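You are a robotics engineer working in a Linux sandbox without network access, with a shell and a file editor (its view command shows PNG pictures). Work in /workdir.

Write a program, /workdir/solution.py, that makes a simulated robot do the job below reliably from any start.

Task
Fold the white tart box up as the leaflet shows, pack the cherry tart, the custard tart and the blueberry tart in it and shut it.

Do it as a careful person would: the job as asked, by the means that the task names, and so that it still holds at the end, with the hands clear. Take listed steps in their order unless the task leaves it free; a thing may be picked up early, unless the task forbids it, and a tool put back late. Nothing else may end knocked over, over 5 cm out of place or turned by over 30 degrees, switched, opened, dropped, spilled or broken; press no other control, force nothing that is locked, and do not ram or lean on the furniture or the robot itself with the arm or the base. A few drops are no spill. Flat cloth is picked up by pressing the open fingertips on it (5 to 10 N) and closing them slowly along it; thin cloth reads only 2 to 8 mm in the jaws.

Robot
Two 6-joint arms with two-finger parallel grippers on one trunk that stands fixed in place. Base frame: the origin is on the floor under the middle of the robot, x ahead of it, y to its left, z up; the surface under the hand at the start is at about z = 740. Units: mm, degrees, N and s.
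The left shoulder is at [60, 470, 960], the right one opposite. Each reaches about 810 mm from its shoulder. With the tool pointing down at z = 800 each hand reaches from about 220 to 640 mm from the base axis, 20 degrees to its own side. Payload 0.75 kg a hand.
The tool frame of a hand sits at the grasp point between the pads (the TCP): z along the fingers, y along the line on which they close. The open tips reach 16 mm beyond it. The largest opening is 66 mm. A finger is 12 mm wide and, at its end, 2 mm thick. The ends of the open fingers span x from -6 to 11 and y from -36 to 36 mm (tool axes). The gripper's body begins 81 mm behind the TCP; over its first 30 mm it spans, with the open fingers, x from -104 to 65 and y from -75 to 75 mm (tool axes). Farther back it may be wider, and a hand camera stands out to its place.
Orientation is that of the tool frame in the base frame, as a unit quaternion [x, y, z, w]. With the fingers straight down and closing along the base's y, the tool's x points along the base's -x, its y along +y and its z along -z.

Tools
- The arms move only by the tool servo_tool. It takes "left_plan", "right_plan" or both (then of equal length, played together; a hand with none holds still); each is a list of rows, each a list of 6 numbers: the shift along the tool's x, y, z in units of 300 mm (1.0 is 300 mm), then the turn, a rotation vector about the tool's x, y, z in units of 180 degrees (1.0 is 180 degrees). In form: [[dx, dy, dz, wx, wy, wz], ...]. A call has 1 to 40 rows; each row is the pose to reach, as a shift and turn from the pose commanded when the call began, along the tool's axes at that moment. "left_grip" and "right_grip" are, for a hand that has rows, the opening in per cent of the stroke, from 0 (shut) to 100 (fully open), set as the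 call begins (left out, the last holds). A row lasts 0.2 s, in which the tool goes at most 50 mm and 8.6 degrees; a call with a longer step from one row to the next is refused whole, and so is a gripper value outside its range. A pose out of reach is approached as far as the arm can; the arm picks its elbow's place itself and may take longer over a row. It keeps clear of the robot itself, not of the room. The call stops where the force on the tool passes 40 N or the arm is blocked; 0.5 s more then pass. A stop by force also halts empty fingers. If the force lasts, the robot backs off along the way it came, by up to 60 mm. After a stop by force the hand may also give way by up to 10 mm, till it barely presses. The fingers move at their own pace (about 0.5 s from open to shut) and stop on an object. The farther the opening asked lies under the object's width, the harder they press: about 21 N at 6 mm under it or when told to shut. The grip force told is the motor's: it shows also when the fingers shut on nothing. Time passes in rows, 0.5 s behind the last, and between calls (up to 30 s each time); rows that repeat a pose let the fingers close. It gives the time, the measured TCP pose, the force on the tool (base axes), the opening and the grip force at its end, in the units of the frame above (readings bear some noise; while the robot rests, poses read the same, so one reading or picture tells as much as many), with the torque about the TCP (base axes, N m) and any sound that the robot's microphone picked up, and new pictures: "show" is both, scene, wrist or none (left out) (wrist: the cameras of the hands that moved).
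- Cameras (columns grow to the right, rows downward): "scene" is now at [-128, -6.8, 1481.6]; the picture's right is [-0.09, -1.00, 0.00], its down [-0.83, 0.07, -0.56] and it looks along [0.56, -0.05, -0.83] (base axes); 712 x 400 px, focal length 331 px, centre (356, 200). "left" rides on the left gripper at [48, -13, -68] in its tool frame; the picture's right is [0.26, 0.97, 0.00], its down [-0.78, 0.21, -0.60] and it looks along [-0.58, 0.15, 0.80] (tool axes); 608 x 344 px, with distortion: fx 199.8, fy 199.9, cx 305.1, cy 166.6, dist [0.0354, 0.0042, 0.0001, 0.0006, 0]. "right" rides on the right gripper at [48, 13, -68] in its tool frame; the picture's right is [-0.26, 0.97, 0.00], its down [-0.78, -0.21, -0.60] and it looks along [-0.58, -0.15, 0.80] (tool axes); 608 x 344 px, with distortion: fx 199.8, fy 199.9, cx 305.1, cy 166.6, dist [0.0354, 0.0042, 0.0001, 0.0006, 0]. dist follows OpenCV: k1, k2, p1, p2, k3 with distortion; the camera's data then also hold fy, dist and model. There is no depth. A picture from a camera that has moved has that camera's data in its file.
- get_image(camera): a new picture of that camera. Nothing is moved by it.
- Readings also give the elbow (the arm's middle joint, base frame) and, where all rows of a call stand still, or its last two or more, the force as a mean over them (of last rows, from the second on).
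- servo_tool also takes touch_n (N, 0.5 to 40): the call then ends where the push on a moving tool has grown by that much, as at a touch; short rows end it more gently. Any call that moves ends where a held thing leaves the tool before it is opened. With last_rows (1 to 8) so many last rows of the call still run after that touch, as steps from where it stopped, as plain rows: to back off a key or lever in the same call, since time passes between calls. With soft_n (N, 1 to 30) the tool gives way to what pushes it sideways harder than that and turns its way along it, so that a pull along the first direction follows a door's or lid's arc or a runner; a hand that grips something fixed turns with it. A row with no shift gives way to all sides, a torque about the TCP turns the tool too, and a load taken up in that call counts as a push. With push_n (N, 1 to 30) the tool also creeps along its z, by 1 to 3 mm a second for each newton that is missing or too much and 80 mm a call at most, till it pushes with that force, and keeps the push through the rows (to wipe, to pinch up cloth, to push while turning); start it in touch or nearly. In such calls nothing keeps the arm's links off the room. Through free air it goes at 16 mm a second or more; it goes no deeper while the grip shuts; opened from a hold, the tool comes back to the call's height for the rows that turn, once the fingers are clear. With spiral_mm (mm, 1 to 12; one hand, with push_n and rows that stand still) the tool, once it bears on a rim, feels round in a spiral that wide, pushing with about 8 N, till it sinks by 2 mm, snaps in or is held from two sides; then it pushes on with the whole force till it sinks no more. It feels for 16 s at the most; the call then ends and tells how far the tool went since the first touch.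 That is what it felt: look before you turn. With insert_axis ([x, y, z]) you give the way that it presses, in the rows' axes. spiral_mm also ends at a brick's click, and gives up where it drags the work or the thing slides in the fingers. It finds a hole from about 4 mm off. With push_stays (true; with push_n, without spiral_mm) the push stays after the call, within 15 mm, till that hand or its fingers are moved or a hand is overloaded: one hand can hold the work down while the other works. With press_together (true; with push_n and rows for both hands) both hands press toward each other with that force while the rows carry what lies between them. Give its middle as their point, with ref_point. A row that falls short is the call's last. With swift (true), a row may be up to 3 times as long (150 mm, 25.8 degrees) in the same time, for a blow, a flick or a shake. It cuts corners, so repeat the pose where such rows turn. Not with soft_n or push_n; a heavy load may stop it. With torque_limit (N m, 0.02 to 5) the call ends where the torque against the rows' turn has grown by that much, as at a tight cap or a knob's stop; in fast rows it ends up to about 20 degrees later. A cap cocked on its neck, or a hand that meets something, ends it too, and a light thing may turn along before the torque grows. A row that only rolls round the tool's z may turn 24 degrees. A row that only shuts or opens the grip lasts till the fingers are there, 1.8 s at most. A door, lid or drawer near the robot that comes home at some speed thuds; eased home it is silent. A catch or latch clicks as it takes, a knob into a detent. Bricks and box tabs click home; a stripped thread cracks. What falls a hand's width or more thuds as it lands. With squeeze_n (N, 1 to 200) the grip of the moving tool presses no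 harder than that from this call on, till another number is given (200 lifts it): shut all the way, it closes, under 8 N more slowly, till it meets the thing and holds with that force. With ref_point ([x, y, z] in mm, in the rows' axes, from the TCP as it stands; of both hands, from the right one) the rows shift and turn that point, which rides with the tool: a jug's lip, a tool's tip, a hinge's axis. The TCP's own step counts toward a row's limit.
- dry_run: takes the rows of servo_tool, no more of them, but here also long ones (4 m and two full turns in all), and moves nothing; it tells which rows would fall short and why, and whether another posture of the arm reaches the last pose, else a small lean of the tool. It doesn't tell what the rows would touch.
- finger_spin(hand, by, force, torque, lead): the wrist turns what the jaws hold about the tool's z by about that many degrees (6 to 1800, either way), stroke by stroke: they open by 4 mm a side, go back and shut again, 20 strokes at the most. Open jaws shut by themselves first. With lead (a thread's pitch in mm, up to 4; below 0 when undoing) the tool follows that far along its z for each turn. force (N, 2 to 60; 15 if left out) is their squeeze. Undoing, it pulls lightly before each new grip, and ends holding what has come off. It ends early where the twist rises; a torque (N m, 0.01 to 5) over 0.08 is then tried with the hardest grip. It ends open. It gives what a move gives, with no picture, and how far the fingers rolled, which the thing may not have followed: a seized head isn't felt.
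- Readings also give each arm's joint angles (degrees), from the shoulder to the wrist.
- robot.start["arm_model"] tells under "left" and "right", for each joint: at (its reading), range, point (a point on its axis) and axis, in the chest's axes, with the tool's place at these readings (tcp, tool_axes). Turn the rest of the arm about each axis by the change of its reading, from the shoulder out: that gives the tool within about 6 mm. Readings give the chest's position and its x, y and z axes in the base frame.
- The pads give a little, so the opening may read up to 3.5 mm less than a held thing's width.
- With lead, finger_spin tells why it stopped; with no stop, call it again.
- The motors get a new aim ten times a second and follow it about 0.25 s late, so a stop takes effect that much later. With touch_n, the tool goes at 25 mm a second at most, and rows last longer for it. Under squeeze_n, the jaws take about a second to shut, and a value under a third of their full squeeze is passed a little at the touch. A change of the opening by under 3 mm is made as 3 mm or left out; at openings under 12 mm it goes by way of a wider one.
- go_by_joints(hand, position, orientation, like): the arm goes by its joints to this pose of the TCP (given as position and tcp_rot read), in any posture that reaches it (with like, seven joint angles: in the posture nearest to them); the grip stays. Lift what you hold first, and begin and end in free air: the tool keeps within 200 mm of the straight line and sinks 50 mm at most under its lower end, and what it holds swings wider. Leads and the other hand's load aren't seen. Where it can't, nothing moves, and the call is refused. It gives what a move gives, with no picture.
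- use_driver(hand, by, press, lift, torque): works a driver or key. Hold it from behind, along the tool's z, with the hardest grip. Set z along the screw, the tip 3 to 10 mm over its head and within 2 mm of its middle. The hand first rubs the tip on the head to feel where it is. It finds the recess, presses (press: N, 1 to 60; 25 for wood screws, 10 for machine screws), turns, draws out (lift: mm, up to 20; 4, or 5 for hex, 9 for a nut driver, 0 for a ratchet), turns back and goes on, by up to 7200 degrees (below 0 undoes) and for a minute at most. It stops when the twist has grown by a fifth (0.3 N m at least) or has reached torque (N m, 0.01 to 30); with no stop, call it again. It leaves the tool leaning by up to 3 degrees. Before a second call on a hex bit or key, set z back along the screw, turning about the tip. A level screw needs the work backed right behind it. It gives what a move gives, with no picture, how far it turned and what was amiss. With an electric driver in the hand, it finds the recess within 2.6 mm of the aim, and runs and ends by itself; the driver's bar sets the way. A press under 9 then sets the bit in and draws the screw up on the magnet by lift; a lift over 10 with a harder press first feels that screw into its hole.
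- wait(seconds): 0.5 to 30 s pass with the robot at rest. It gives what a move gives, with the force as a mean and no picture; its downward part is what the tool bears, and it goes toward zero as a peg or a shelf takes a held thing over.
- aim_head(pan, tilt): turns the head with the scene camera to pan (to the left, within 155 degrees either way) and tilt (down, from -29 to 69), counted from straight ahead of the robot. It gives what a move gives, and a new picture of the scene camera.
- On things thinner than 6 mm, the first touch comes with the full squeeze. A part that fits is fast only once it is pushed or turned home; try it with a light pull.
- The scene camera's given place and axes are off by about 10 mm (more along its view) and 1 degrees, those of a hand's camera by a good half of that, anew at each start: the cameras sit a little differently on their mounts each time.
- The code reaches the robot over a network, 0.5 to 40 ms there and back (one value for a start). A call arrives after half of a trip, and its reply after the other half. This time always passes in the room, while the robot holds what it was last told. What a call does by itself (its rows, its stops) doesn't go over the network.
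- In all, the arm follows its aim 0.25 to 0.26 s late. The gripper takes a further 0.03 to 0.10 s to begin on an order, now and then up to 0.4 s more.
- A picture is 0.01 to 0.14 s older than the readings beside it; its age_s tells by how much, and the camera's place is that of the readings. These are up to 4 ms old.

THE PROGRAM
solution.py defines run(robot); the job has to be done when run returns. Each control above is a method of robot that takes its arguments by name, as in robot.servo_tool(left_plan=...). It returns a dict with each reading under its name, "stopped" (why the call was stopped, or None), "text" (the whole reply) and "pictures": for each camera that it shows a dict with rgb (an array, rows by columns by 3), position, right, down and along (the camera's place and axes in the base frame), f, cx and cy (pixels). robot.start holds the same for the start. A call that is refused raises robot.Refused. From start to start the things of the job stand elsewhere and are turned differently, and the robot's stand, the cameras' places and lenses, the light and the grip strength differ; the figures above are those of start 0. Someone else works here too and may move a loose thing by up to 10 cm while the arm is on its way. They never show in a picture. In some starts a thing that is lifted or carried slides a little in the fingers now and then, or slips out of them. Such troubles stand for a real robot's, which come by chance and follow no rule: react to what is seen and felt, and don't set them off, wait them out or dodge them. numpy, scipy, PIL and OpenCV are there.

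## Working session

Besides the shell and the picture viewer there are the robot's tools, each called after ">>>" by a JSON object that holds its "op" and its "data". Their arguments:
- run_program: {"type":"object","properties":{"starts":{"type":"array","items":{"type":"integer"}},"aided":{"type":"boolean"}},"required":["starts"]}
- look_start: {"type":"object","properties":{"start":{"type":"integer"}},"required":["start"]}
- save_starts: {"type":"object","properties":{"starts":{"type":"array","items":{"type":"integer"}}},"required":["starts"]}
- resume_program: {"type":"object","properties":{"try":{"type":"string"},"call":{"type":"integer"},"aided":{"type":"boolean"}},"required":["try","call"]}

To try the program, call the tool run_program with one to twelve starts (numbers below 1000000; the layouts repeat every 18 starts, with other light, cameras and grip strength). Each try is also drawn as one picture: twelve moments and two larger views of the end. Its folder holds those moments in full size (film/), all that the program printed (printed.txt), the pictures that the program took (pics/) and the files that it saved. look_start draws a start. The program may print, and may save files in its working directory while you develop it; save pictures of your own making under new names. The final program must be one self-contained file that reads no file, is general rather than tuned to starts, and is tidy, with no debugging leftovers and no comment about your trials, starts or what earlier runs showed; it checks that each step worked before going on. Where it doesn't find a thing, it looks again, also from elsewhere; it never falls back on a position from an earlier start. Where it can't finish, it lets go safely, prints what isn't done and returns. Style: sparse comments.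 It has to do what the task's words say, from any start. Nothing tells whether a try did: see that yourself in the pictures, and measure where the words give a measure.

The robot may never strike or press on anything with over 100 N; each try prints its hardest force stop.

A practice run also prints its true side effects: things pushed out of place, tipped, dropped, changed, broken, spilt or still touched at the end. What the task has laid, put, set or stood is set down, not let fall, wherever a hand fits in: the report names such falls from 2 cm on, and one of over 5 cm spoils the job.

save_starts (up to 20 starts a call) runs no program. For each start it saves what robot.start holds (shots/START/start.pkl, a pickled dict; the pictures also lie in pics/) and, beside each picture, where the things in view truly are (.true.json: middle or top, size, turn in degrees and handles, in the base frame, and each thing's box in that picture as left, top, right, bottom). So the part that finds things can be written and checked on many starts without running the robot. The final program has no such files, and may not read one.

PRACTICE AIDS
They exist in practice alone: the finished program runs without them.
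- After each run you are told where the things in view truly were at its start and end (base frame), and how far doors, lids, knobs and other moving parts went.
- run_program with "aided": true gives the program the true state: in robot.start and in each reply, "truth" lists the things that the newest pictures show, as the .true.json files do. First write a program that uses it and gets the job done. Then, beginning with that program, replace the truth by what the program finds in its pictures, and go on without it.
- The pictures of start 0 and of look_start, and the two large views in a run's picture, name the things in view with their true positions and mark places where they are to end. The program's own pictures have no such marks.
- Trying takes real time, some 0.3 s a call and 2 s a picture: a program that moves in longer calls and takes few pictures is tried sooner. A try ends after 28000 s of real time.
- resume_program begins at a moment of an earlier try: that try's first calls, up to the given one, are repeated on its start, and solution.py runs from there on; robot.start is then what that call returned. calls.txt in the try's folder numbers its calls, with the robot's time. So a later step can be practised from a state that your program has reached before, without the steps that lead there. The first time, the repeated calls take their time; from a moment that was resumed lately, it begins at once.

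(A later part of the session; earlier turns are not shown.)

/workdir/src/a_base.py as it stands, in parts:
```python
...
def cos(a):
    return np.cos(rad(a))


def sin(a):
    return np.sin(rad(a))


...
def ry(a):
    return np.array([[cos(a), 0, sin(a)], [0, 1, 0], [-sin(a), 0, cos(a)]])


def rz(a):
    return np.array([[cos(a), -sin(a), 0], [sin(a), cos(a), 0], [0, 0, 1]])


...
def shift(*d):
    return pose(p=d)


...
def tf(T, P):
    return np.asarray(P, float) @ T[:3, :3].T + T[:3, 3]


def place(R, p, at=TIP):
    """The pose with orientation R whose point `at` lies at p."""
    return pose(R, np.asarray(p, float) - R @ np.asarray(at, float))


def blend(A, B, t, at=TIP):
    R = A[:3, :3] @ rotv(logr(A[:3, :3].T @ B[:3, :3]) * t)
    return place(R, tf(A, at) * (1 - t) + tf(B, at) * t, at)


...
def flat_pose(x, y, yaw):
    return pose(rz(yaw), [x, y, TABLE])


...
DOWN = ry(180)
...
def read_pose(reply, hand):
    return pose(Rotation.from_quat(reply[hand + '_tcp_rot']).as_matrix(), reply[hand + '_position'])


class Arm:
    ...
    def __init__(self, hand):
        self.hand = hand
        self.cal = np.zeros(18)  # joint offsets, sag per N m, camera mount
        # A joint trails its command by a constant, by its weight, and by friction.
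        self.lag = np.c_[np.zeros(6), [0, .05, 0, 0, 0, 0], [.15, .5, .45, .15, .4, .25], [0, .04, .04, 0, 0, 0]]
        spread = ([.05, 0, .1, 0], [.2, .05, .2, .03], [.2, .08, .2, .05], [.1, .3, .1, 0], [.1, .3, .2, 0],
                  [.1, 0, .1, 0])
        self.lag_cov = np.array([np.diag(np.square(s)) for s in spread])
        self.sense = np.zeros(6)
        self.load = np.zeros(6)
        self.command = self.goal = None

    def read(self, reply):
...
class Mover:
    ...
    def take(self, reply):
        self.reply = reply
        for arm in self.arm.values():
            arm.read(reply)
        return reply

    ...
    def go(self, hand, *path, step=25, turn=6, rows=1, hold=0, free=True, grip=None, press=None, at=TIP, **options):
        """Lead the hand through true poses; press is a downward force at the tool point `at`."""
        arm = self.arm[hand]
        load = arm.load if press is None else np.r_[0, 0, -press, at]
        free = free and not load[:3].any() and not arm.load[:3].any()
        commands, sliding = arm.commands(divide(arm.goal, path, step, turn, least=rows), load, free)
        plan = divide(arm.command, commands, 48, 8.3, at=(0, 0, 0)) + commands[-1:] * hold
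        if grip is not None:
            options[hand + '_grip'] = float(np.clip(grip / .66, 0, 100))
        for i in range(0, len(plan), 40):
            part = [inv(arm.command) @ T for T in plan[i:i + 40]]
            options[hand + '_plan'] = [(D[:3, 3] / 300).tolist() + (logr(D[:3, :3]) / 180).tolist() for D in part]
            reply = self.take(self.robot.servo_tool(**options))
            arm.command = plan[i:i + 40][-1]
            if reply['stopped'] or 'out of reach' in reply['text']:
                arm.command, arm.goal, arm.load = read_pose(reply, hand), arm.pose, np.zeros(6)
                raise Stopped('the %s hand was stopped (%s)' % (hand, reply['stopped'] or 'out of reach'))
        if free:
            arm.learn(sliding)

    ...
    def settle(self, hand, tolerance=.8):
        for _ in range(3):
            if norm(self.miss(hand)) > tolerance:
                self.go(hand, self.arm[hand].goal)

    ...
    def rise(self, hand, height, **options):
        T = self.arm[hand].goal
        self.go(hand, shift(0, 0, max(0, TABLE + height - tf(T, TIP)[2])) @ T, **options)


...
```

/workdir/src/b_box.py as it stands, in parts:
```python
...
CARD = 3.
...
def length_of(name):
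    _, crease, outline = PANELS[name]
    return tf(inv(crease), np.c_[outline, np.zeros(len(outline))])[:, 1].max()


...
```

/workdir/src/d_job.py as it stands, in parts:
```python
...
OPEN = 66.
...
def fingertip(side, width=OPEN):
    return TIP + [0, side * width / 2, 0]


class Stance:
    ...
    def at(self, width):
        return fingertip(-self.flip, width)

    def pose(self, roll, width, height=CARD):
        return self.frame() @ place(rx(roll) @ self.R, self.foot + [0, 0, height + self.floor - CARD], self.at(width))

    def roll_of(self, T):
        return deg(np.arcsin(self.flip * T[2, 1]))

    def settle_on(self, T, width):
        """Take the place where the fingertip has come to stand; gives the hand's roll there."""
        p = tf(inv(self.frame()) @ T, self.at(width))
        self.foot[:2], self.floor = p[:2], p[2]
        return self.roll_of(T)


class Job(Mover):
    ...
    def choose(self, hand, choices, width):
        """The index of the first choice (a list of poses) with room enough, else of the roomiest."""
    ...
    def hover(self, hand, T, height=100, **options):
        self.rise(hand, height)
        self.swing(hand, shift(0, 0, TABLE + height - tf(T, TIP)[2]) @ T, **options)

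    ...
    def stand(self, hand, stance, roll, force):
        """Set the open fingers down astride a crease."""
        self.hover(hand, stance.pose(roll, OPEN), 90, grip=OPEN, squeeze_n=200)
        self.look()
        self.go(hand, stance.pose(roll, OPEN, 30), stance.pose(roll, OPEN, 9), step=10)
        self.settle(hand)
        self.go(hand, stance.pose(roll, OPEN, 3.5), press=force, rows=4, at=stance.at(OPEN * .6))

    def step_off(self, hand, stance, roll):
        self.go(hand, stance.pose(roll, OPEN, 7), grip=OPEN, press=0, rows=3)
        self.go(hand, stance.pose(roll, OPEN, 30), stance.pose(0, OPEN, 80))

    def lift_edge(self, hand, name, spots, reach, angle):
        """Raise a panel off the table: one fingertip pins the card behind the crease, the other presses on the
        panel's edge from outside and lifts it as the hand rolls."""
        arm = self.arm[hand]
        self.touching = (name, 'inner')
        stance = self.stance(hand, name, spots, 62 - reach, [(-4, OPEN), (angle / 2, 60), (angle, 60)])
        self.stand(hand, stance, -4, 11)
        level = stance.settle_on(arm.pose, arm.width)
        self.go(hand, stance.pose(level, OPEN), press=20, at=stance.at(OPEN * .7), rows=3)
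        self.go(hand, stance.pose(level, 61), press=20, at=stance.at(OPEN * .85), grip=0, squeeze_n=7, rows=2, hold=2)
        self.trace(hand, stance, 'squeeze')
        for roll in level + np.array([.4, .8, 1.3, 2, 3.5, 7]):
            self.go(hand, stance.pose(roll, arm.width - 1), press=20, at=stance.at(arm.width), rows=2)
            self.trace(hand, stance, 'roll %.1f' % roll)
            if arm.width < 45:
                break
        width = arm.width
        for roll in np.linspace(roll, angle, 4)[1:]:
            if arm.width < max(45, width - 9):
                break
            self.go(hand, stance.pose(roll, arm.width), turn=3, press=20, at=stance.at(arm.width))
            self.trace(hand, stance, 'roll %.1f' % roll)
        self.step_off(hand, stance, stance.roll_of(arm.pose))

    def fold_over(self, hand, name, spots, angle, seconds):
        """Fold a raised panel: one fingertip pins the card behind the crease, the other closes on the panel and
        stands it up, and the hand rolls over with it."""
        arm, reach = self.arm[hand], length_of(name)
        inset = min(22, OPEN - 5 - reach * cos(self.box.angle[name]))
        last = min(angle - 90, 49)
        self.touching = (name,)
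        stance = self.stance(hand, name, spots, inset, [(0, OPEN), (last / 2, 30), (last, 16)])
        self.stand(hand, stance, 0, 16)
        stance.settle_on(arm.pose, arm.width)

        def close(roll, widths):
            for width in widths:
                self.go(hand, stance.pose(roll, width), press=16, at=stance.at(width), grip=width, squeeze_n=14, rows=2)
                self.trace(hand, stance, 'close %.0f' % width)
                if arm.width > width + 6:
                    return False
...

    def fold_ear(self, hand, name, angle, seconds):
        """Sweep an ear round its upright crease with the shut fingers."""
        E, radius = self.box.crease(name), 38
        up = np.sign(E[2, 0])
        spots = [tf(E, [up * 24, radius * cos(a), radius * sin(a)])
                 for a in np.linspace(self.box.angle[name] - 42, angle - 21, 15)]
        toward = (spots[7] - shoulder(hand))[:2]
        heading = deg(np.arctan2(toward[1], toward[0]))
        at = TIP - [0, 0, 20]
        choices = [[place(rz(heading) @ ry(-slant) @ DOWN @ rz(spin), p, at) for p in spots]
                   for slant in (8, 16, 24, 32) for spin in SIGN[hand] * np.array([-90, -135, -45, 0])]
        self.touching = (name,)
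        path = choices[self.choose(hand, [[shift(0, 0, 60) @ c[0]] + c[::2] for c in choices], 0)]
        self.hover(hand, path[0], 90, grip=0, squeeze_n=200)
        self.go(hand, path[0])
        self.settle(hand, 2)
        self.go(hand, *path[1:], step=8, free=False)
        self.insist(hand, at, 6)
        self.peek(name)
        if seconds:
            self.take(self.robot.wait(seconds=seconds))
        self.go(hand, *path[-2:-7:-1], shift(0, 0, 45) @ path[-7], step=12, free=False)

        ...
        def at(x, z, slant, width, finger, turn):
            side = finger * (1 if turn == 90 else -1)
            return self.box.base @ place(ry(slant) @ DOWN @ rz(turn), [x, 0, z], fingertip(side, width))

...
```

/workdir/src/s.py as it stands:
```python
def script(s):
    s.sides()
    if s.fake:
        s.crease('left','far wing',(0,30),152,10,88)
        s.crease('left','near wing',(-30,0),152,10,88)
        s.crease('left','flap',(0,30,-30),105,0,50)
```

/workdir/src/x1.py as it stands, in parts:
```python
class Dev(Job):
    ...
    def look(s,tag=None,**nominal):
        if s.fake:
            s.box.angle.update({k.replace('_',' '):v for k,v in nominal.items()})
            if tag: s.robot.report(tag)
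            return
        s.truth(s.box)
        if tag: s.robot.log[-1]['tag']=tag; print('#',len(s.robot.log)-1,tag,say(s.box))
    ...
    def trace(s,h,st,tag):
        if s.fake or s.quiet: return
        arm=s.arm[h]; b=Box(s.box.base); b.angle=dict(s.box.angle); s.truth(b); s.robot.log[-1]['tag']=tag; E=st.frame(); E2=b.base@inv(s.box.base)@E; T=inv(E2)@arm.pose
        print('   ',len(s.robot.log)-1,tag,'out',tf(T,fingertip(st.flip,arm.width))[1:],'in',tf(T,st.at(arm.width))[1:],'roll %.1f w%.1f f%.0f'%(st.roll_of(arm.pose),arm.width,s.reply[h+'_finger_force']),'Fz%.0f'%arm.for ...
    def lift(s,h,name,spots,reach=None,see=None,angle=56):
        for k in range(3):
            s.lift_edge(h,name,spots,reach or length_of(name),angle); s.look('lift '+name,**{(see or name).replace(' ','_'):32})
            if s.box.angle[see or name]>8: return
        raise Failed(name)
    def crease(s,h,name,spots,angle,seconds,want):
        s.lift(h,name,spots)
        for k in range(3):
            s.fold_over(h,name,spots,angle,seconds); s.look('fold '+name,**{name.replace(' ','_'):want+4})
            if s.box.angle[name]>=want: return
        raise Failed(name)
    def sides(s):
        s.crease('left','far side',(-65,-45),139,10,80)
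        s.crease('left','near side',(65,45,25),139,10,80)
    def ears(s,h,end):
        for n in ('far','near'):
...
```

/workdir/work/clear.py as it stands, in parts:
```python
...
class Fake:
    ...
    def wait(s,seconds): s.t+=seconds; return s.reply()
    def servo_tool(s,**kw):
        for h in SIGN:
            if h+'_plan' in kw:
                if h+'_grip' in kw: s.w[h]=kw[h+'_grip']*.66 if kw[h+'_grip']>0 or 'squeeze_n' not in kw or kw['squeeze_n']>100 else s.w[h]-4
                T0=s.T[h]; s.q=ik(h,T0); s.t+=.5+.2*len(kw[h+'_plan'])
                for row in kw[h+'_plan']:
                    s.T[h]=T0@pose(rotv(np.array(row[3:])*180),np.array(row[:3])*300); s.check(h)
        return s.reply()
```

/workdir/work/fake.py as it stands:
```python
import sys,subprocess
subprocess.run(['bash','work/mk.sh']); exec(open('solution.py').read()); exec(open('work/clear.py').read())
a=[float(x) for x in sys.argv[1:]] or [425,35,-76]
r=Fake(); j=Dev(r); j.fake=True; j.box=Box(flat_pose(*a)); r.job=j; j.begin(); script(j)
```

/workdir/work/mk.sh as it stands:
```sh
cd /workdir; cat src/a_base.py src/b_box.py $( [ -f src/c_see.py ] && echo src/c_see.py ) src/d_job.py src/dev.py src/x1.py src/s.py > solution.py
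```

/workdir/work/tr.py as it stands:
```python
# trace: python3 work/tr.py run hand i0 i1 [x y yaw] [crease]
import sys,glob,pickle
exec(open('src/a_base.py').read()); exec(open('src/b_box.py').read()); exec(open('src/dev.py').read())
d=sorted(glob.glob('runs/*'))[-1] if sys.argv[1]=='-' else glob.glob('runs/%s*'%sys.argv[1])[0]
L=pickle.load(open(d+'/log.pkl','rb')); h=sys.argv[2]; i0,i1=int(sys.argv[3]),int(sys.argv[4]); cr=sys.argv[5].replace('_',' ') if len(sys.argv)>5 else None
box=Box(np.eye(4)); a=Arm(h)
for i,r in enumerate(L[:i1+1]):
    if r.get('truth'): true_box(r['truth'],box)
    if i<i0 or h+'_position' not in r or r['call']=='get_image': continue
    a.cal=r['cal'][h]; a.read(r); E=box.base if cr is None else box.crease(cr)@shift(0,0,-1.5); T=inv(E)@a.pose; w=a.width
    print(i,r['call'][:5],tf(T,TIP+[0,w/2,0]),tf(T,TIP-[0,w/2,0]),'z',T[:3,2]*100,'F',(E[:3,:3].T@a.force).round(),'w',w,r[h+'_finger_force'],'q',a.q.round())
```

```bash
cd /workdir; python3 - <<'EOF'
s=open('src/d_job.py').read()
a=s.index("    def step_off"); b=s.index("    def fold_ear")
new='''    def lift_edge(self, hand, name, spots, reach, angle):
        """Raise a panel off the table: one fingertip pins the card behind the crease, the other presses on the
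        panel's edge from outside and lifts it as the hand rolls."""
        arm = self.arm[hand]
        self.touching = (name, 'inner')
        stance = self.stance(hand, name, spots, 62 - reach, [(-4, OPEN), (angle / 2, 60), (angle, 60)])
        self.stand(hand, stance, -4, 11)
        level = stance.settle_on(arm.pose, arm.width)

        def roll_to(roll, width, share=1., **options):
            self.go(hand, stance.pose(roll, width), press=20, at=stance.at(width * share), **options)

        roll_to(level, OPEN, .7, rows=3)
        roll_to(level, 61, .85, grip=reach - 10, squeeze_n=7, rows=2, hold=2)
        self.trace(hand, stance, 'squeeze')
        for roll in level + np.array([.5, 1, 1.6]):
            roll_to(roll, arm.width - .5, rows=2)
        for roll in (angle * .4, angle):
            if arm.width > reach - 6:
                roll_to(roll, arm.width - 1.5, turn=4)
        self.trace(hand, stance, 'rolled')
        roll, width = stance.roll_of(arm.pose), arm.width + 5
        self.go(hand, stance.pose(roll, width, 7), grip=width, press=0, rows=2)
        self.go(hand, stance.pose(roll, OPEN, 25), stance.pose(0, OPEN, 80), grip=OPEN)

    def fold_over(self, hand, name, spots, angle, seconds):
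        """Fold a raised panel: one fingertip pins the card behind the crease, the other closes on the panel and
        stands it up, and the hand rolls over with it."""
        arm, reach = self.arm[hand], length_of(name)
        last = min(angle - 93, 48)
        inset = min((reach * sin(angle - 90 - last) + CARD) / cos(last), OPEN - 6 - reach * cos(self.box.angle[name]))
        self.touching = (name,)
        stance = self.stance(hand, name, spots, inset, [(0, OPEN), (last / 2, 30), (last, 12)])
        self.stand(hand, stance, -1, 16)
        stance.settle_on(arm.pose, arm.width)

        def roll_to(roll, width, **options):
            self.go(hand, stance.pose(roll, width), press=20, at=stance.at(width), turn=5, rows=2, **options)

        touch = min(inset + reach * cos(self.box.angle[name]) + 2, OPEN)
        for width in np.arange(OPEN - 7, inset + 10, -7):
            roll_to(-1.5 if width > touch - 10 else 0, width, grip=width, squeeze_n=14)
        self.trace(hand, stance, 'closed')
        roll_to(last, arm.width)
        self.trace(hand, stance, 'rolled')
        if arm.width > 24:
            roll_to(last, arm.width / 2 + 4, grip=arm.width / 2 + 4)
        roll_to(last, 3 + inset / 5, grip=0, squeeze_n=14, hold=3)
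        if seconds:
            self.take(self.robot.wait(seconds=seconds))
        self.trace(hand, stance, 'held')
        for roll, width in ((last, 14), (last / 2, inset + 12), (0, inset + 22)):
            roll_to(roll, width, grip=width)
        self.trace(hand, stance, 'back')
        self.go(hand, stance.pose(0, width, 8), press=0, rows=2)
        self.go(hand, stance.pose(0, width + 16, 20), stance.pose(0, width + 16, 80), grip=width + 16)

    def slide(self, goal):
        """Take the box by its far side and slide it to a pose."""
        hand, start = 'left', self.box.base
        self.touching = ('far side',)
        grasps = [place(ry(lean) @ DOWN @ rz(spin), [x, 85, 26])
                  for lean in (0, -10, 10) for x in (-30, -60, 0) for spin in (0, 180)]
        grasp = grasps[self.choose(hand, [[blend(start @ g, goal @ g, t) for t in (0, .3, .7, 1)] for g in grasps], 40)]
        self.hover(hand, start @ grasp, 90, grip=40, squeeze_n=200)
        self.go(hand, start @ grasp)
        self.settle(hand, 1.5)
        self.go(hand, start @ grasp, grip=0, squeeze_n=16, hold=4, free=False)
        lifted = shift(0, 0, 1.5)
        self.go(hand, *[lifted @ blend(start, goal, t, at=(0, 0, 0)) @ grasp for t in np.linspace(0, 1, 9)[1:]], step=15, turn=4)
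        self.settle(hand, 2)
        self.go(hand, goal @ grasp, grip=30, hold=2, free=False)
        self.rise(hand, 90)

'''
s=s[:a]+new+s[b:]
open('src/d_job.py','w').write(s)
x=open('src/x1.py').read()
x=x.replace('''        s.crease('left','near side',(65,45,25),139,10,80)
''','''        s.slide(flat_pose(425,35,-76))
        if s.fake: s.box.base=flat_pose(425,35,-76)
        s.look('slid')
        s.crease('left','near side',(65,45,25),141,10,80)
''').replace("(-65,-45),139","(-65,-45),141")
open('src/x1.py','w').write(x)
open('src/s.py','w').write('''def script(s):
    s.sides()
    s.crease('left','far wing',(0,30),154,10,88)
    s.crease('left','near wing',(-30,0),154,10,88)
    s.crease('left','flap',(0,30,-30),105,0,48)
''')
EOF
sed -i 's/else s.w\[h\]-4/else min(s.w[h],6)/; s/s.w\[h\]=kw\[h+._grip.\]\*.66 if/s.w[h]=kw[h+"_grip"]*.66+(14 if kw.get("squeeze_n")==7 else 0) if/' work/clear.py
python3 work/fake.py 396 29 -80
```

```text
lift far side          t= 20 joint 10 l J2 | table 17 l rail
fold far side          t= 50 joint 12 l J2 | table 12 l rail | box 7 l finger+1/far back ear
slid                   t= 59 joint 7 l J2
lift near side         t= 83 joint 9 l J6 | table 14 l rail
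fold near side         t=114 joint 7 l J2 | table 12 l rail | box 3 l finger+1/near back ear
lift far wing          t=138 table 13 l rail
fold far wing          t=168 table 13 l rail
lift near wing         t=187 deck 18 l rail | table 8 l rail | box 7 l rail/far wing
fold near wing         t=216 deck 20 l rail | table 6 l rail | box 2 l rail/far wing
lift flap              t=238 table 14 l rail | box 11 l lump/far wing
fold flap              t=257 
```

>>> {"op": "resume_program", "data": {"try": "024_start8", "call": 41, "aided": true}}

```text
start 8: the program ran to its end; ended at 161 s after 111 calls; force stops 1, the hardest at 40 N; side effects: tart box left side is still touched; picture: runs/028_start8/film.png
truly, at the start (base frame, mm): white tart box middle [397.0, 5.0, 741.0], turned -4.0 degrees; cherry tart middle [278.0, -252.0, 751.0], turned 103.0 degrees; white tart box inside top [397.0, 6.0, 743.0], turned -4.0 degrees; custard tart middle [487.0, -296.0, 751.0], turned 114.0 degrees; blueberry tart middle [589.0, -265.0, 751.0], turned 117.0 degrees; white tart box left side middle [286.0, 12.0, 741.0], turned to -0.0 degrees (shut 90.0, open 0.0); white tart box left back ear middle [294.0, 127.0, 741.0], turned to 0.0 degrees (shut 90.0, open 0.0); white tart box left front ear middle [279.0, -103.0, 741.0], turned to -0.0 degrees (shut 90.0, open 0.0); white tart box back wall middle [404.0, 120.0, 741.0], turned to -0.0 degrees (shut 90.0, open 0.0); white tart box inner wall middle [385.0, -170.0, 741.0], turned to -0.0 degrees (shut 90.0, open 0.0); white tart box front wall middle [389.0, -111.0, 741.0], turned to -0.0 degrees (shut 90.0, open 0.0); white tart box wall top middle [387.0, -141.0, 741.0], turned to -0.0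 degrees (shut 90.0, open 0.0); white tart box left lid wing middle [312.0, 240.0, 741.0], turned to 0.0 degrees (shut 90.0, open 0.0); white tart box right side middle [507.0, -3.0, 741.0], turned to -0.0 degrees (shut 90.0, open 0.0); white tart box lid middle [411.0, 230.0, 741.0], turned to 0.0 degrees (shut 90.0, open 0.0); white tart box right back ear middle [514.0, 112.0, 741.0], turned to 0.0 degrees (shut 90.0, open 0.0)
truly, at the end (base frame, mm): white tart box middle [442.0, 40.0, 741.0], turned 17.0 degrees; cherry tart middle [278.0, -252.0, 751.0], turned 103.0 degrees; white tart box inside top [441.0, 41.0, 743.0], turned 17.0 degrees; custard tart middle [487.0, -296.0, 751.0], turned 114.0 degrees; blueberry tart middle [589.0, -265.0, 751.0], turned 117.0 degrees; white tart box left back ear middle [325.0, 125.0, 768.0], turned to 0.7 degrees (shut 90.0, open 0.0); white tart box left side middle [358.0, 14.0, 768.0], turned to 83.5 degrees (shut 90.0, open 0.0); white tart box back wall middle [408.0, 150.0, 742.0], turned to 0.1 degrees (shut 90.0, open 0.0); white tart box left lid wing middle [279.0, 230.0, 742.0], turned to 0.0 degrees (shut 90.0, open 0.0); white tart box right back ear middle [493.0, 175.0, 768.0], turned to -4.2 degrees (shut 90.0, open 0.0); white tart box lid middle [376.0, 256.0, 742.0], turned to -0.2 degrees (shut 90.0, open 0.0); white tart box right side middle [525.0, 65.0, 768.0], turned to 84.3 degrees (shut 90.0, open 0.0); white tart box left front ear middle [392.0, -96.0, 768.0], turned to 1.1 degrees (shut 90.0, open 0.0); white tart box front wall middle [475.0, -71.0, 742.0], turned to 0.7 degrees (shut 90.0, open 0.0); white tart box wall top middle [484.0, -100.0, 742.0], turned to 1.2 degrees (shut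 90.0, open 0.0); white tart box right lid wing middle [471.0, 289.0, 742.0], turned to 0.5 degrees (shut 90.0, open 0.0)
truly, parts that move: white tart box left side turns from 90 (shut) to 0 (open) degrees: -0 at the start, -0 to 83.5 on the way, 83.5 at the end; white tart box left back ear turns from 90 (shut) to 0 (open) degrees: 0 at the start, 0 to 0.9 on the way, 0.7 at the end; white tart box left front ear turns from 90 (shut) to 0 (open) degrees: -0 at the start, -0 to 1.1 on the way, 1.1 at the end; white tart box back wall turns from 90 (shut) to 0 (open) degrees: -0 at the start, -0.3 to 0.4 on the way, 0.1 at the end; white tart box inner wall turns from 90 (shut) to 0 (open) degrees: -0 at the start, -0.1 to -0 on the way, -0.1 at the end; white tart box front wall turns from 90 (shut) to 0 (open) degrees: -0 at the start, -0 to 0.8 on the way, 0.7 at the end; white tart box wall top turns from 90 (shut) to 0 (open) degrees: -0 at the start, -0.1 to 1.3 on the way, 1.2 at the end; white tart box left lid wing turns from 90 (shut) to 0 (open) degrees: 0 at the start, 0 to 0 on the way, 0 at the end
# 3 begin (395.8 29.3 -80.1) 
    14 squeeze out [53.5 -2.1] in [-6.4  0.7] roll -2.7 w60.0 f10 Fz21 dy1.3 ang 0
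    20 rolled out [23.6 45.6] in [-6.3  1.7] roll 55.7 w53.1 f5 Fz22 dy0.5 ang 64
# 23 lift far side (390.4 28.6 -79.3) ns=1 nbe=1 fs=29
    37 closed out [14.9  0.8] in [-10.3   0.7] roll 0.3 w25.2 f3 Fz19 dy0.1 ang 72
    39 rolled out [ 3.8 16.9] in [-11.1   0.8] roll 47.3 w21.9 f0 Fz26 dy0.1 ang 117
    42 held out [-7.1  5.3] in [-11.5   0.3] roll 48.2 w6.6 f24 Fz28 dy-0.1 ang 143
    46 back out [19.4  1.1] in [-10.6   0.8] roll 0.6 w30.0 f0 Fz25 dy-0.3 ang 85
# 49 fold far side (389.7 30.1 -79.7) ns=1 nbe=1 fs=85 ffe=-4 fbe=-4
# 57 slid (425.0 31.1 -76.2) ns=1 nbe=1 fs=85 ffe=-4 fbe=-4
    68 squeeze out [53.6 -2.5] in [0.9 0.1] roll -2.9 w52.8 f5 Fz28 dy3.4 ang 0
    73 rolled out [39.2 16.2] in [0.6 0.3] roll 22.4 w41.7 f0 Fz25 dy3.2 ang 0
# 76 lift near side (429.3 31.6 -76.7) nbe=1 fs=84 ffe=-4 fbe=-4
    84 squeeze out [52.5 -2.5] in [2.2 0.2] roll -3.0 w50.4 f3 Fz28 dy3.6 ang 0
    90 rolled out [26.9 42.4] in [-1.5  1.1] roll 55.4 w50.1 f7 Fz32 dy2.8 ang 58
# 93 lift near side (441.6 40.1 -73.2) fro=1 top=1 ns=25 nfe=1 nbe=1 fs=84 ffe=-4 fbe=-4
    108 closed out [44.   0.5] in [-8.5 -0. ] roll 0.6 w52.5 f12 Fz33 dy0.0 ang 28
    110 rolled out [26.5 33.1] in [-2.3  1.7] roll 47.4 w42.6 f13 Fz30 dy-0.1 ang 76
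  NOTE 111 ['stopped in row 2 (left hand): the force on the tool passed its limit at 40 N (the readings are from after the stop); the commanded pose is now the measured one'] stopped in row 2 (left hand): the force on the tool passed its limit at 40 N (the readings are from after the stop); the commanded pose is now the measured one
FAILED the left hand was stopped (stopped in row 2 (left hand): the force on the tool passed its limit at 40 N (the readings are from after the stop); the commanded pose is now the measured one)
```

```bash
cd /workdir; python3 work/tr.py - left 58 111 near_side | cut -c1-170
```

```text
58 servo [  35.4 -185.5   91.5] [  35.1 -155.5   91.5] z [  -0.1   -0.  -100. ] F [5. 3. 0.] w 30.0 0.0 q [ 40.  58.  36.   3.  86. -34.]
59 servo [64.6 55.3 85.7] [ 64.6 -10.5  90.2] z [-10.4  -6.9 -99.2] F [-3. -2. -0.] w 66.0 0.1 q [ 58.  26.  96.   1.  50. 165.]
61 servo [65.9 56.7  4. ] [66.2 -9.1  8.7] z [ -9.7  -7.2 -99.3] F [0. 0. 2.] w 66.0 0.0 q [ 59.  35.  98.  -0.  39. 167.]
62 servo [64.7 56.6  2.7] [64.4 -9.2  7.5] z [-10.4  -7.1 -99.2] F [-2. -1. -2.] w 66.0 0.0 q [ 59.  36.  98.  -0.  39. 166.]
63 servo [66.5 56.9  2.5] [66.6 -8.9  7.2] z [-10.   -7.1 -99.2] F [-3. -0. -1.] w 66.0 0.0 q [ 59.  35.  99.  -0.  39. 166.]
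64 servo [64.3 56.6  4.1] [64.5 -9.2  8.7] z [-10.5  -7.  -99.2] F [-0.  1. -3.] w 66.0 0.1 q [ 59.  35.  98.   0.  39. 166.]
65 servo [64.8 57.5 -2. ] [64.8 -8.4  2.3] z [-10.3  -6.6 -99.2] F [ 4.  0. 21.] w 66.0 0.1 q [ 59.  36.  98.   0.  38. 166.]
66 servo [64.8 57.4 -2.2] [65.5 -8.2  1.6] z [-10.4  -5.9 -99.3] F [ 5.  0. 30.] w 65.7 0.1 q [ 58.  36.  98.   1.  38. 166.]
67 servo [65.2 53.6 -2.5] [65.2  0.9  0.1] z [ -9.6  -5.  -99.4] F [ 5.  3. 28.] w 52.8 4.9 q [ 59.  36.  98.   2.  39. 166.]
69 servo [65.1 53.6 -2.6] [65.2  0.9 -0.1] z [ -9.3  -4.7 -99.5] F [ 6.  5. 29.] w 52.8 4.8 q [ 59.  36.  98.   2.  39. 165.]
70 servo [65.2 51.5 -2. ] [64.1  1.4  0.1] z [ -9.   -4.  -99.5] F [ 4.  4. 25.] w 50.1 6.7 q [ 59.  37.  97.   2.  40. 163.]
71 servo [65.3 51.5 -1.6] [64.2  1.4  0. ] z [ -8.7  -3.  -99.6] F [ 5.  6. 26.] w 50.1 6.9 q [ 58.  37.  97.   3.  40. 163.]
72 servo [63.4 39.2 16.2] [62.4  0.6  0.3] z [ -8.5  38.1 -92.1] F [ 2.  3. 25.] w 41.7 0.0 q [ 48.  43.  86.  29.  60. 138.]
74 servo [62.7 37.3 23.3] [63.1 -5.7  5.6] z [-10.4  37.6 -92.1] F [-1. -0. -2.] w 46.5 0.0 q [ 46.  43.  85.  29.  60. 138.]
75 servo [62.  64.  78.8] [62.4 -1.7 78.4] z [-10.6   0.5 -99.4] F [-3. -0. -2.] w 65.7 0.2 q [ 57.  28.  95.   6.  51. 160.]
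77 servo [61.5 62.1 91.1] [61.9 -3.6 91.4] z [-10.7  -0.5 -99.4] F [-0. -0. -2.] w 65.7 0.0 q [ 57.  26.  94.   6.  53. 161.]
78 servo [64.4 56.5 87.8] [64.6 -9.1 92.2] z [-10.3  -6.6 -99.2] F [-4. -2. -1.] w 65.7 0.1 q [ 58.  26.  96.   1.  51. 164.]
80 servo [65.4 56.8  4. ] [65.2 -8.7  8.8] z [-10.6  -7.1 -99.2] F [-1.  0.  1.] w 65.7 0.0 q [ 58.  35.  98.   0.  39. 165.]
81 servo [67.2 56.9 -2.4] [67.3 -8.7  2. ] z [-10.   -6.6 -99.3] F [ 5.  1. 21.] w 65.7 0.0 q [ 58.  36.  98.   0.  38. 165.]
82 servo [67.4 56.4 -2.4] [68.6 -8.6  1.4] z [-10.7  -6.  -99.2] F [-4. -3. 23.] w 65.1 0.0 q [ 58.  36.  99.   1.  38. 165.]
83 servo [68.2 52.5 -2.5] [68.   2.2  0.2] z [ -9.3  -5.3 -99.4] F [ 7.  5. 28.] w 50.4 3.4 q [ 58.  36.  98.   1.  39. 164.]
85 servo [68.3 51.4 -2.3] [68.   1.9 -0.1] z [ -8.7  -4.3 -99.5] F [10.  8. 32.] w 49.5 6.1 q [ 58.  36.  98.   2.  40. 164.]
86 servo [68.  51.5 -1.8] [67.8  2.1  0.2] z [ -8.8  -3.9 -99.5] F [10.  8. 36.] w 49.5 5.6 q [ 58.  36.  98.   2.  40. 163.]
87 servo [68.1 51.4 -0.9] [67.8  1.9  0.3] z [ -8.8  -2.5 -99.6] F [ 7.  8. 29.] w 49.5 6.1 q [ 58.  37.  97.   4.  40. 162.]
88 servo [68.7 46.3 20.3] [68.3  0.9  1.5] z [ -7.9  38.3 -92. ] F [ 9.  8. 32.] w 49.2 5.8 q [ 47.  43.  86.  29.  60. 138.]
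89 servo [70.6 26.9 42.4] [68.9 -1.5  1.1] z [ -5.8  82.3 -56.5] F [ 7.  8. 32.] w 50.1 7.1 q [ 38.  61.  62.  47.  94. 131.]
91 servo [70.8 30.4 46.8] [68.9 -1.3  2. ] z [ -6.6  81.6 -57.4] F [-4. -2. -2.] w 54.9 0.0 q [ 37.  60.  63.  47.  92. 131.]
92 servo [72.1 67.2 79.4] [67.9  1.4 79.4] z [-10.9   0.7 -99.4] F [-3. -1. -1.] w 66.0 0.0 q [ 56.  27.  96.   6.  50. 159.]
94 servo [69.6 65.7 91.6] [65.7 -0.2 92.1] z [-10.8  -0.1 -99.4] F [-1.  0. -2.] w 66.0 0.0 q [ 56.  26.  95.   5.  52. 160.]
95 servo [65.2 57.2 89.4] [65.4 -8.8 90.8] z [-10.3  -2.1 -99.4] F [3. 1. 0.] w 66.0 0.0 q [ 56.  27.  94.   4.  53. 164.]
97 servo [65.6 56.9  6.9] [65.6 -9.1  8.2] z [-10.4  -1.9 -99.4] F [-0. -0.  2.] w 66.0 0.1 q [ 56.  36.  96.   4.  41. 163.]
98 servo [64.  56.7  7.8] [64.1 -9.3  9.1] z [-10.4  -2.  -99.4] F [ 1.  1. -0.] w 66.0 0.1 q [ 56.  36.  96.   4.  41. 163.]
99 servo [62.9 56.   8.7] [62.8 -9.9 10. ] z [-10.6  -1.9 -99.4] F [-3. -1. -1.] w 66.0 0.0 q [ 56.  36.  95.   4.  42. 163.]
100 servo [63.7 56.4  8. ] [63.8 -9.6  9.2] z [-10.5  -1.8 -99.4] F [-3. -2. -1.] w 66.0 0.0 q [ 56.  36.  96.   4.  41. 163.]
101 servo [68.  57.4 -0.7] [68.1 -8.3  0.4] z [ -9.3  -1.6 -99.5] F [ 4.  1. 24.] w 65.7 0.1 q [ 56.  37.  96.   4.  41. 163.]
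102 servo [68.  50.6 -1.4] [68.  -8.4  0.1] z [-10.1  -2.6 -99.5] F [ 2.  1. 36.] w 59.1 0.1 q [ 55.  37.  96.   4.  40. 163.]
103 servo [68.3 44.9 -1.2] [68.1 -8.5  0.2] z [ -9.8  -2.6 -99.5] F [ 3.  1. 26.] w 53.4 3.0 q [ 55.  37.  96.   4.  40. 163.]
104 servo [68.2 44.3  0.3] [68.  -8.5  0.1] z [ -9.5   0.5 -99.5] F [ 4.  2. 29.] w 52.8 12.4 q [ 54.  38.  95.   6.  42. 160.]
105 servo [68.2 44.   0.4] [67.9 -8.5  0.1] z [ -9.    0.5 -99.6] F [ 7.  4. 30.] w 52.5 11.8 q [ 54.  38.  95.   6.  42. 160.]
106 servo [68.4 44.   0.5] [68.1 -8.5  0. ] z [ -9.    0.8 -99.6] F [ 8.  8. 34.] w 52.5 12.2 q [ 54.  38.  95.   6.  42. 160.]
107 servo [68.4 44.   0.5] [68.  -8.5 -0. ] z [ -8.6   1.  -99.6] F [11.  9. 33.] w 52.5 11.8 q [ 54.  38.  95.   6.  43. 160.]
109 servo [70.4 26.5 33.1] [69.9 -2.3  1.7] z [ -8.   73.5 -67.4] F [ 4.  3. 30.] w 42.6 13.1 q [ 37.  56.  70.  44.  84. 132.]
111 servo [68.4 23.3 32.5] [67.6 -2.1  4.1] z [ -7.6  74.4 -66.4] F [-3. -3.  6.] w 38.1 7.2 q [ 37.  57.  68.  44.  85. 132.]
```

```bash
cd /workdir; python3 - <<'EOF'
s=open('src/a_base.py').read()
s=s.replace('''        load = arm.load if press is None else np.r_[0, 0, -press, at]
''','''        if press and arm.press:
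            arm.trim = np.clip(arm.trim + .5 * (arm.press - arm.force[2]), -.6 * press, .3 * press)
        elif press is not None:
            arm.trim = 0
        if press is not None:
            arm.press = press
        load = arm.load if press is None else np.r_[0, 0, -press - arm.trim, at]
''')
s=s.replace('''        self.load = np.zeros(6)
        self.command''','''        self.load, self.press, self.trim = np.zeros(6), 0, 0
        self.command''')
s=s.replace("arm.command, arm.goal, arm.load = read_pose(reply, hand), arm.pose, np.zeros(6)","arm.command, arm.goal, arm.load, arm.press = read_pose(reply, hand), arm.pose, np.zeros(6), 0")
open('src/a_base.py','w').write(s)
s=open('src/d_job.py').read()
a=s.index("    def lift_edge"); b=s.index("    def slide")
new='''    def roll_to(self, hand, stance, roll, width, **options):
        self.go(hand, stance.pose(roll, width), press=20, at=stance.at(width), turn=4, rows=2, **options)

    def drop_edge(self, hand, stance):
        arm = self.arm[hand]
        roll, width = stance.roll_of(arm.pose), min(arm.width + 5, OPEN)
        self.go(hand, stance.pose(roll, width, 10), grip=width, press=0, rows=2)
        self.go(hand, stance.pose(roll, width, 20), free=False)
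        self.go(hand, stance.pose(roll, OPEN, 35), stance.pose(0, OPEN, 80), grip=OPEN)

    def lift_edge(self, hand, name, spots, reach, angle):
        """Raise a panel off the table: one fingertip pins the card behind the crease, the other presses on the
        panel's edge from outside and lifts it as the hand rolls."""
        arm = self.arm[hand]
        self.touching = (name, 'inner')
        stance = self.stance(hand, name, spots, 62 - reach, [(-4, OPEN), (angle / 2, 60), (angle, 60)])
        self.stand(hand, stance, -4, 14)
        level = stance.settle_on(arm.pose, arm.width)
        outer = lambda: tf(arm.pose, fingertip(stance.flip, arm.width))[2]
        ground = outer()
        # Shift the load to the inner fingertip until the outer one barely touches the table.
        for level in level + np.arange(1, 7) * .45:
            self.roll_to(hand, stance, level, OPEN)
            self.trace(hand, stance, 'level')
            ground = min(ground, outer())
            if outer() > ground + .3:
                break
        stance.settle_on(arm.pose, arm.width)
        self.roll_to(hand, stance, level - .2, 61, grip=reach - 10, squeeze_n=7, hold=2)
        self.trace(hand, stance, 'squeeze')
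        for roll in (level + .4, level + 1):
            self.roll_to(hand, stance, roll, arm.width - .5)
        for roll in (angle * .35, angle * .7, angle):
            if arm.width > reach - 6:
                self.roll_to(hand, stance, roll, arm.width - 1.5)
        self.trace(hand, stance, 'rolled')
        self.drop_edge(hand, stance)

    def fold_over(self, hand, name, spots, angle, seconds):
        """Fold a raised panel: one fingertip pins the card behind the crease, the other closes on the panel and
        stands it up, and the hand rolls over with it."""
        arm, reach = self.arm[hand], length_of(name)
        last, edge = min(angle - 93, 48), reach * cos(self.box.angle[name])
        inset = min((reach * sin(angle - 90 - last) + CARD) / cos(last), OPEN - 6 - edge)
        self.touching = (name,)
        stance = self.stance(hand, name, spots, inset, [(0, OPEN), (last / 2, 30), (last, 12)])
        self.stand(hand, stance, -1, 16)
        stance.settle_on(arm.pose, arm.width)
        width, jams = OPEN, 0
        while width > inset + 17 and jams < 2:
            width = min(arm.width, width + 7) - 7
            self.roll_to(hand, stance, -1.5 if width > inset + 30 else 0, width + jams * 3, grip=width, squeeze_n=12)
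            jams = jams + 1 if arm.width > width + 4.5 else 0
        self.trace(hand, stance, 'closed')
        for roll in (last / 2, last):
            self.roll_to(hand, stance, roll, arm.width - 1, **({'grip': arm.width - 9, 'squeeze_n': 7} if jams else {}))
        self.trace(hand, stance, 'rolled')
        if jams:
            return self.drop_edge(hand, stance)
        if arm.width > 24:
            self.roll_to(hand, stance, last, arm.width / 2 + 4, grip=arm.width / 2 + 4)
        self.roll_to(hand, stance, last, 3 + inset / 5, grip=0, squeeze_n=14, hold=3)
        if seconds:
            self.take(self.robot.wait(seconds=seconds))
        self.trace(hand, stance, 'held')
        for roll, width in ((last, 14), (last / 2, inset + 12), (0, inset + 22)):
            self.roll_to(hand, stance, roll, width, grip=width)
        self.go(hand, stance.pose(0, width, 10), press=0, rows=2)
        self.go(hand, stance.pose(0, width + 16, 24), stance.pose(0, width + 16, 80), grip=width + 16)

'''
s=s[:a]+new+s[b:]
open('src/d_job.py','w').write(s)
open('src/s.py','w').write('''def script(s):
    s.crease('left','near side',(65,45,25),141,10,80)
    s.crease('left','far wing',(0,30),154,10,88)
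    s.crease('left','near wing',(-30,0),154,10,88)
    s.crease('left','flap',(0,30,-30),105,0,48)
''')
x=open('src/x1.py').read()
x=x.replace("angle=56","angle=58")
open('src/x1.py','w').write(x)
EOF
python3 work/fake.py 425 35 -76; grep -n "" runs/028*/calls.txt | sed -n 95,100p; head -3 runs/028*/calls.txt
```

```text
lift near side         t= 21 joint 8 l J2 | table 11 l rail
fold near side         t= 53 joint 7 l J2 | table 12 l rail | box 3 l finger+1/near back ear
lift far wing          t= 78 table 10 l rail
fold far wing          t=109 table 13 l rail
lift near wing         t=128 deck 18 l rail | table 4 l rail | box 7 l rail/far wing
fold near wing         t=160 deck 20 l rail | table 6 l rail | box 1 l rail/far wing
lift flap              t=181 table 10 l rail | box 10 l lump/far wing
fold flap              t=201 
95:95 98.7 s servo_tool
96:96 99.8 s servo_tool
97:97 101.0 s servo_tool
98:98 101.0 s get_image
99:99 101.8 s servo_tool
100:100 108.2 s servo_tool
1 0.8 s go_by_joints
2 1.5 s go_by_joints
3 1.5 s get_image
```

>>> {"op": "resume_program", "data": {"try": "028_start8", "call": 98, "aided": true}}

```text
start 8: the program ran to its end; ended at 390 s after 269 calls; force stops 0; side effects: none; picture: runs/029_start8/film.png
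truly, at the start (base frame, mm): white tart box middle [397.0, 5.0, 741.0], turned -4.0 degrees; cherry tart middle [278.0, -252.0, 751.0], turned 103.0 degrees; white tart box inside top [397.0, 6.0, 743.0], turned -4.0 degrees; custard tart middle [487.0, -296.0, 751.0], turned 114.0 degrees; blueberry tart middle [589.0, -265.0, 751.0], turned 117.0 degrees; white tart box left side middle [286.0, 12.0, 741.0], turned to -0.0 degrees (shut 90.0, open 0.0); white tart box left back ear middle [294.0, 127.0, 741.0], turned to 0.0 degrees (shut 90.0, open 0.0); white tart box left front ear middle [279.0, -103.0, 741.0], turned to -0.0 degrees (shut 90.0, open 0.0); white tart box back wall middle [404.0, 120.0, 741.0], turned to -0.0 degrees (shut 90.0, open 0.0); white tart box inner wall middle [385.0, -170.0, 741.0], turned to -0.0 degrees (shut 90.0, open 0.0); white tart box front wall middle [389.0, -111.0, 741.0], turned to -0.0 degrees (shut 90.0, open 0.0); white tart box wall top middle [387.0, -141.0, 741.0], turned to -0.0 degrees (shut 90.0, open 0.0); white tart box left lid wing middle [312.0, 240.0, 741.0], turned to 0.0 degrees (shut 90.0, open 0.0); white tart box right side middle [507.0, -3.0, 741.0], turned to -0.0 degrees (shut 90.0, open 0.0); white tart box lid middle [411.0, 230.0, 741.0], turned to 0.0 degrees (shut 90.0, open 0.0); white tart box right back ear middle [514.0, 112.0, 741.0], turned to 0.0 degrees (shut 90.0, open 0.0)
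truly, at the end (base frame, mm): white tart box middle [486.0, 0.0, 742.0], turned 23.0 degrees; cherry tart middle [278.0, -252.0, 751.0], turned 103.0 degrees; white tart box inside top [486.0, 2.0, 743.0], turned 23.0 degrees; custard tart middle [487.0, -296.0, 751.0], turned 114.0 degrees; blueberry tart middle [589.0, -265.0, 751.0], turned 117.0 degrees; white tart box left lid wing middle [305.0, 173.0, 742.0], turned to 0.1 degrees (shut 90.0, open 0.0); white tart box left back ear middle [360.0, 72.0, 768.0], turned to -0.4 degrees (shut 90.0, open 0.0); white tart box lid middle [398.0, 209.0, 741.0], turned to 0.0 degrees (shut 90.0, open 0.0); white tart box back wall middle [441.0, 107.0, 742.0], turned to 0.0 degrees (shut 90.0, open 0.0); white tart box lid flap middle [357.0, 306.0, 742.0], turned to 0.1 degrees (shut 90.0, open 0.0); white tart box right lid wing middle [468.0, 242.0, 762.0], turned to 96.7 degrees (shut 90.0, open 0.0); white tart box right back ear middle [523.0, 141.0, 768.0], turned to -3.8 degrees (shut 90.0, open 0.0); white tart box left side middle [405.0, -34.0, 768.0], turned to 80.6 degrees (shut 90.0, open 0.0); white tart box right side middle [566.0, 34.0, 768.0], turned to 83.6 degrees (shut 90.0, open 0.0); white tart box left front ear middle [450.0, -140.0, 768.0], turned to -0.4 degrees (shut 90.0, open 0.0); white tart box front wall middle [531.0, -106.0, 742.0], turned to -0.1 degrees (shut 90.0, open 0.0)
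truly, parts that move: white tart box left side turns from 90 (shut) to 0 (open) degrees: -0 at the start, -0 to 138 on the way, 80.6 at the end; white tart box left back ear turns from 90 (shut) to 0 (open) degrees: 0 at the start, -7 to 0.9 on the way, -0.4 at the end; white tart box left front ear turns from 90 (shut) to 0 (open) degrees: -0 at the start, -7.1 to 1.1 on the way, -0.4 at the end; white tart box back wall turns from 90 (shut) to 0 (open) degrees: -0 at the start, -2.8 to 0.4 on the way, 0 at the end; white tart box inner wall turns from 90 (shut) to 0 (open) degrees: -0 at the start, -0.1 to 1.2 on the way, 1 at the end; white tart box front wall turns from 90 (shut) to 0 (open) degrees: -0 at the start, -0.1 to 2.8 on the way, -0.1 at the end; white tart box wall top turns from 90 (shut) to 0 (open) degrees: -0 at the start, -0.1 to 1.3 on the way, 1 at the end; white tart box left lid wing turns from 90 (shut) to 0 (open) degrees: 0 at the start, 0 to 1.9 on the way, 0.1 at the end
  0.8] roll 57.6 w46.5 f4 Fz21 dy0.0 ang 86
# 146 lift far wing (455.8 55.3 -74.3) top=1 inn=1 bac=-3 lid=-5 ns=81 fs=84 fw=41 ffe=-5 fbe=-4
    159 closed out [33. 14.] in [-7.1 14.1] roll 0.4 w40.2 f2 Fz19 dy-14.7 ang 45
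    162 rolled out [17.1 41.2] in [-8.5 13.8] roll 46.9 w37.5 f0 Fz32 dy-14.7 ang 89
    166 held out [-5.4 17.1] in [-8.2 14. ] roll 47.8 w4.2 f13 Fz20 dy-14.3 ang 146
# 172 fold far wing (492.4 -0.3 -67.4) top=1 inn=1 ns=81 fs=84 fw=87 ffe=-5 fbe=-4
    182 closed out [11.8  0.3] in [-25.4   0.2] roll 0.2 w37.2 f0 Fz18 dy0.6 ang 87
    185 rolled out [-3.1 25.8] in [-26.4   0.4] roll 47.4 w34.5 f0 Fz31 dy0.6 ang 114
    189 held out [-20.9   6.6] in [-26.3   0.6] roll 48.1 w8.1 f24 Fz24 dy1.0 ang 161
# 195 fold far wing (491.6 0.5 -67.5) top=1 inn=1 ns=81 fs=84 fw=97 ffe=-5 fbe=-4
    202 level out [49.9 -2.9] in [-15.7   0.4] roll -2.9 w65.7 f0 Fz23 dy0.0 ang 0
    204 level out [50.  -2.8] in [-15.7  -0.1] roll -2.3 w65.7 f0 Fz15 dy0.0 ang 0
    206 level out [50.3 -2.7] in [-15.7  -0.1] roll -2.3 w66.0 f0 Fz15 dy0.0 ang 0
    208 level out [50.2 -2.2] in [-15.8  -0.1] roll -1.8 w66.0 f0 Fz20 dy0.0 ang 0
    210 squeeze out [43.3 -2.9] in [-16.   -0.5] roll -2.3 w59.4 f7 Fz38 dy0.0 ang 0
    215 rolled out [ 7.7 21.8] in [-17.3   0.8] roll 40.0 w32.7 f0 Fz23 dy3.4 ang 0
# 219 lift near wing (489.7 0.1 -67.3) top=1 inn=1 ns=81 fs=84 fw=97 ffe=-5 fbe=-4
    227 level out [49.8 -2.7] in [-15.5   0.5] roll -2.8 w65.4 f0 Fz20 dy0.0 ang 0
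    229 level out [49.8 -2.7] in [-15.6   0.2] roll -2.5 w65.4 f0 Fz15 dy0.0 ang 0
    231 level out [50.2 -2.6] in [-15.7   0. ] roll -2.3 w66.0 f1 Fz16 dy0.0 ang 0
    233 level out [50.1 -2.2] in [-15.6  -0.1] roll -1.8 w65.7 f0 Fz22 dy0.0 ang 0
    235 squeeze out [43.3 -2.4] in [-15.8  -0.2] roll -2.2 w59.1 f6 Fz28 dy0.0 ang 0
    240 rolled out [ 8.6 22.3] in [-16.5   0.8] roll 40.5 w33.0 f0 Fz22 dy2.7 ang 0
# 244 lift near wing (487.6 -0.1 -67.2) top=1 inn=1 ns=81 fs=84 fw=97 ffe=-5 fbe=-4
    254 level out [50.1 -2.6] in [-15.5   0.7] roll -2.8 w65.7 f0 Fz11 dy0.0 ang 0
    256 level out [50.3 -2.9] in [-15.3  -0.1] roll -2.5 w65.7 f0 Fz17 dy0.0 ang 0
    258 level out [50.6 -2.6] in [-15.3  -0.3] roll -2.0 w66.0 f0 Fz21 dy0.0 ang 0
    260 squeeze out [43.5 -2.6] in [-15.5  -0.1] roll -2.4 w59.1 f9 Fz37 dy0.0 ang 0
    265 rolled out [10.6 24.2] in [-17.    1.1] roll 40.0 w36.0 f0 Fz23 dy2.0 ang 0
# 269 lift near wing (486.4 0.2 -67.2) top=1 inn=1 ns=81 fs=84 fw=97 ffe=-5 fbe=-4
FAILED near wing
```

```bash
cd /workdir; head -c 2500 runs/029*/printed.txt
```

```text
# 3 begin (425.0 31.1 -76.2) ns=1 nbe=1 fs=85 ffe=-4 fbe=-4
    13 level out [57.7 -2.1] in [-7.9  1.1] roll -2.9 w65.7 f0 Fz14 dy0.0 ang 1
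    15 squeeze out [52.2 -2.3] in [-2.1  0.3] roll -2.7 w54.3 f5 Fz21 dy5.0 ang 1
    21 rolled out [24.4 44.2] in [-2.1  1.3] roll 58.3 w50.4 f8 Fz20 dy3.7 ang 62
# 25 lift near side (435.9 42.3 -72.2) fro=1 top=1 ns=28 nfe=1 fs=84 ffe=-4 fbe=-4
    36 closed out [43.3 -1.4] in [-7.9  0.1] roll -1.7 w51.3 f10 Fz14 dy0.2 ang 28
    39 rolled out [21.7 32.6] in [-6.1  1.9] roll 47.8 w41.4 f6 Fz24 dy-0.1 ang 85
# 43 fold near side (443.3 45.6 -72.2) top=1 ns=40 nfe=1 fs=84 ffe=-5 fbe=-4
    56 closed out [16.3  0.3] in [-7.7  0.4] roll -0.3 w24.0 f2 Fz19 dy0.1 ang 67
    59 rolled out [ 6.5 18.3] in [-8.8  1.4] roll 47.6 w22.8 f0 Fz25 dy-0.2 ang 113
    62 held out [-6.3  4.4] in [-9.1  1.3] roll 47.9 w4.2 f13 Fz19 dy0.7 ang 138
# 68 fold near side (442.7 46.2 -72.8) top=1 ns=82 fs=84 ffe=-5 fbe=-4
    75 level out [48.7 -2.9] in [-16.7   0.4] roll -2.9 w65.4 f0 Fz14 dy-0.0 ang 1
    77 level out [49.1 -2.7] in [-16.8   0.1] roll -2.5 w66.0 f0 Fz15 dy-0.0 ang 1
    79 level out [49.  -2.5] in [-16.7   0.1] roll -2.3 w65.7 f0 Fz18 dy-0.0 ang 1
    81 squeeze out [46.4 -2.1] in [-16.8   0. ] roll -1.9 w63.3 f9 Fz19 dy-0.0 ang 1
    85 rolled out [17.3 12. ] in [-16.    0.2] roll 19.4 w35.4 f0 Fz20 dy2.0 ang 1
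# 89 lift far wing (443.3 47.8 -72.8) top=1 ns=82 fs=84 fw=1 ffe=-5 fbe=-4
    99 level out [49.  -2.9] in [-16.    0.9] roll -3.4 w65.1 f0 Fz24 dy-0.0 ang 1
    101 level out [48.4 -3.1] in [-16.9   0.1] roll -2.8 w65.4 f0 Fz13 dy-0.0 ang 1
    103 level out [48.6 -2.9] in [-17.    0.1] roll -2.6 w65.7 f0 Fz13 dy-0.0 ang 1
    105 level out [49.  -2.5] in [-17.   -0.1] roll -2.1 w66.0 f0 Fz17 dy-0.0 ang 1
    107 squeeze out [46.9 -2.6] in [-16.7  -0.2] roll -2.1 w63.6 f9 Fz20 dy-0.0 ang 1
    112 rolled out [10.  23.1] in [-17.    0.6] roll 39.9 w35.1 f0 Fz25 dy2.4 ang 6
# 116 lift far wing (443.0 49.0 -72.7) top=1 ns=82 fs=84 fw=6 ffe=-5 fbe=-4
    126 level out [47.5 -2.8] in [-18.1   1.1] roll -3.4 w65.7 f0 Fz14 dy0.0 ang 6
    128 level out [47.3 -3.1] in [-18.3   0.1] roll -2.8 w65.7 f0 Fz16 dy0.0 ang 6
    130 level out [47.2 -3. ] in [-18.4  -0.1] roll -2.5 w65.7 f0 Fz17 dy0.0 ang 6
    132 level out [47.2 -3. ] in [-18.4  -0.3] roll -2.4 w65.7 f0 Fz19 dy0.0 ang 6
    134 level out [47.2 -2.2] in [-18.5  -0.2] roll -1.7 w65.7 f0 Fz18 dy0.0 ang 6
    136 squeeze out [46.4 -2.1] in [-18.4  -0.1] roll -1.7 w64.8
```

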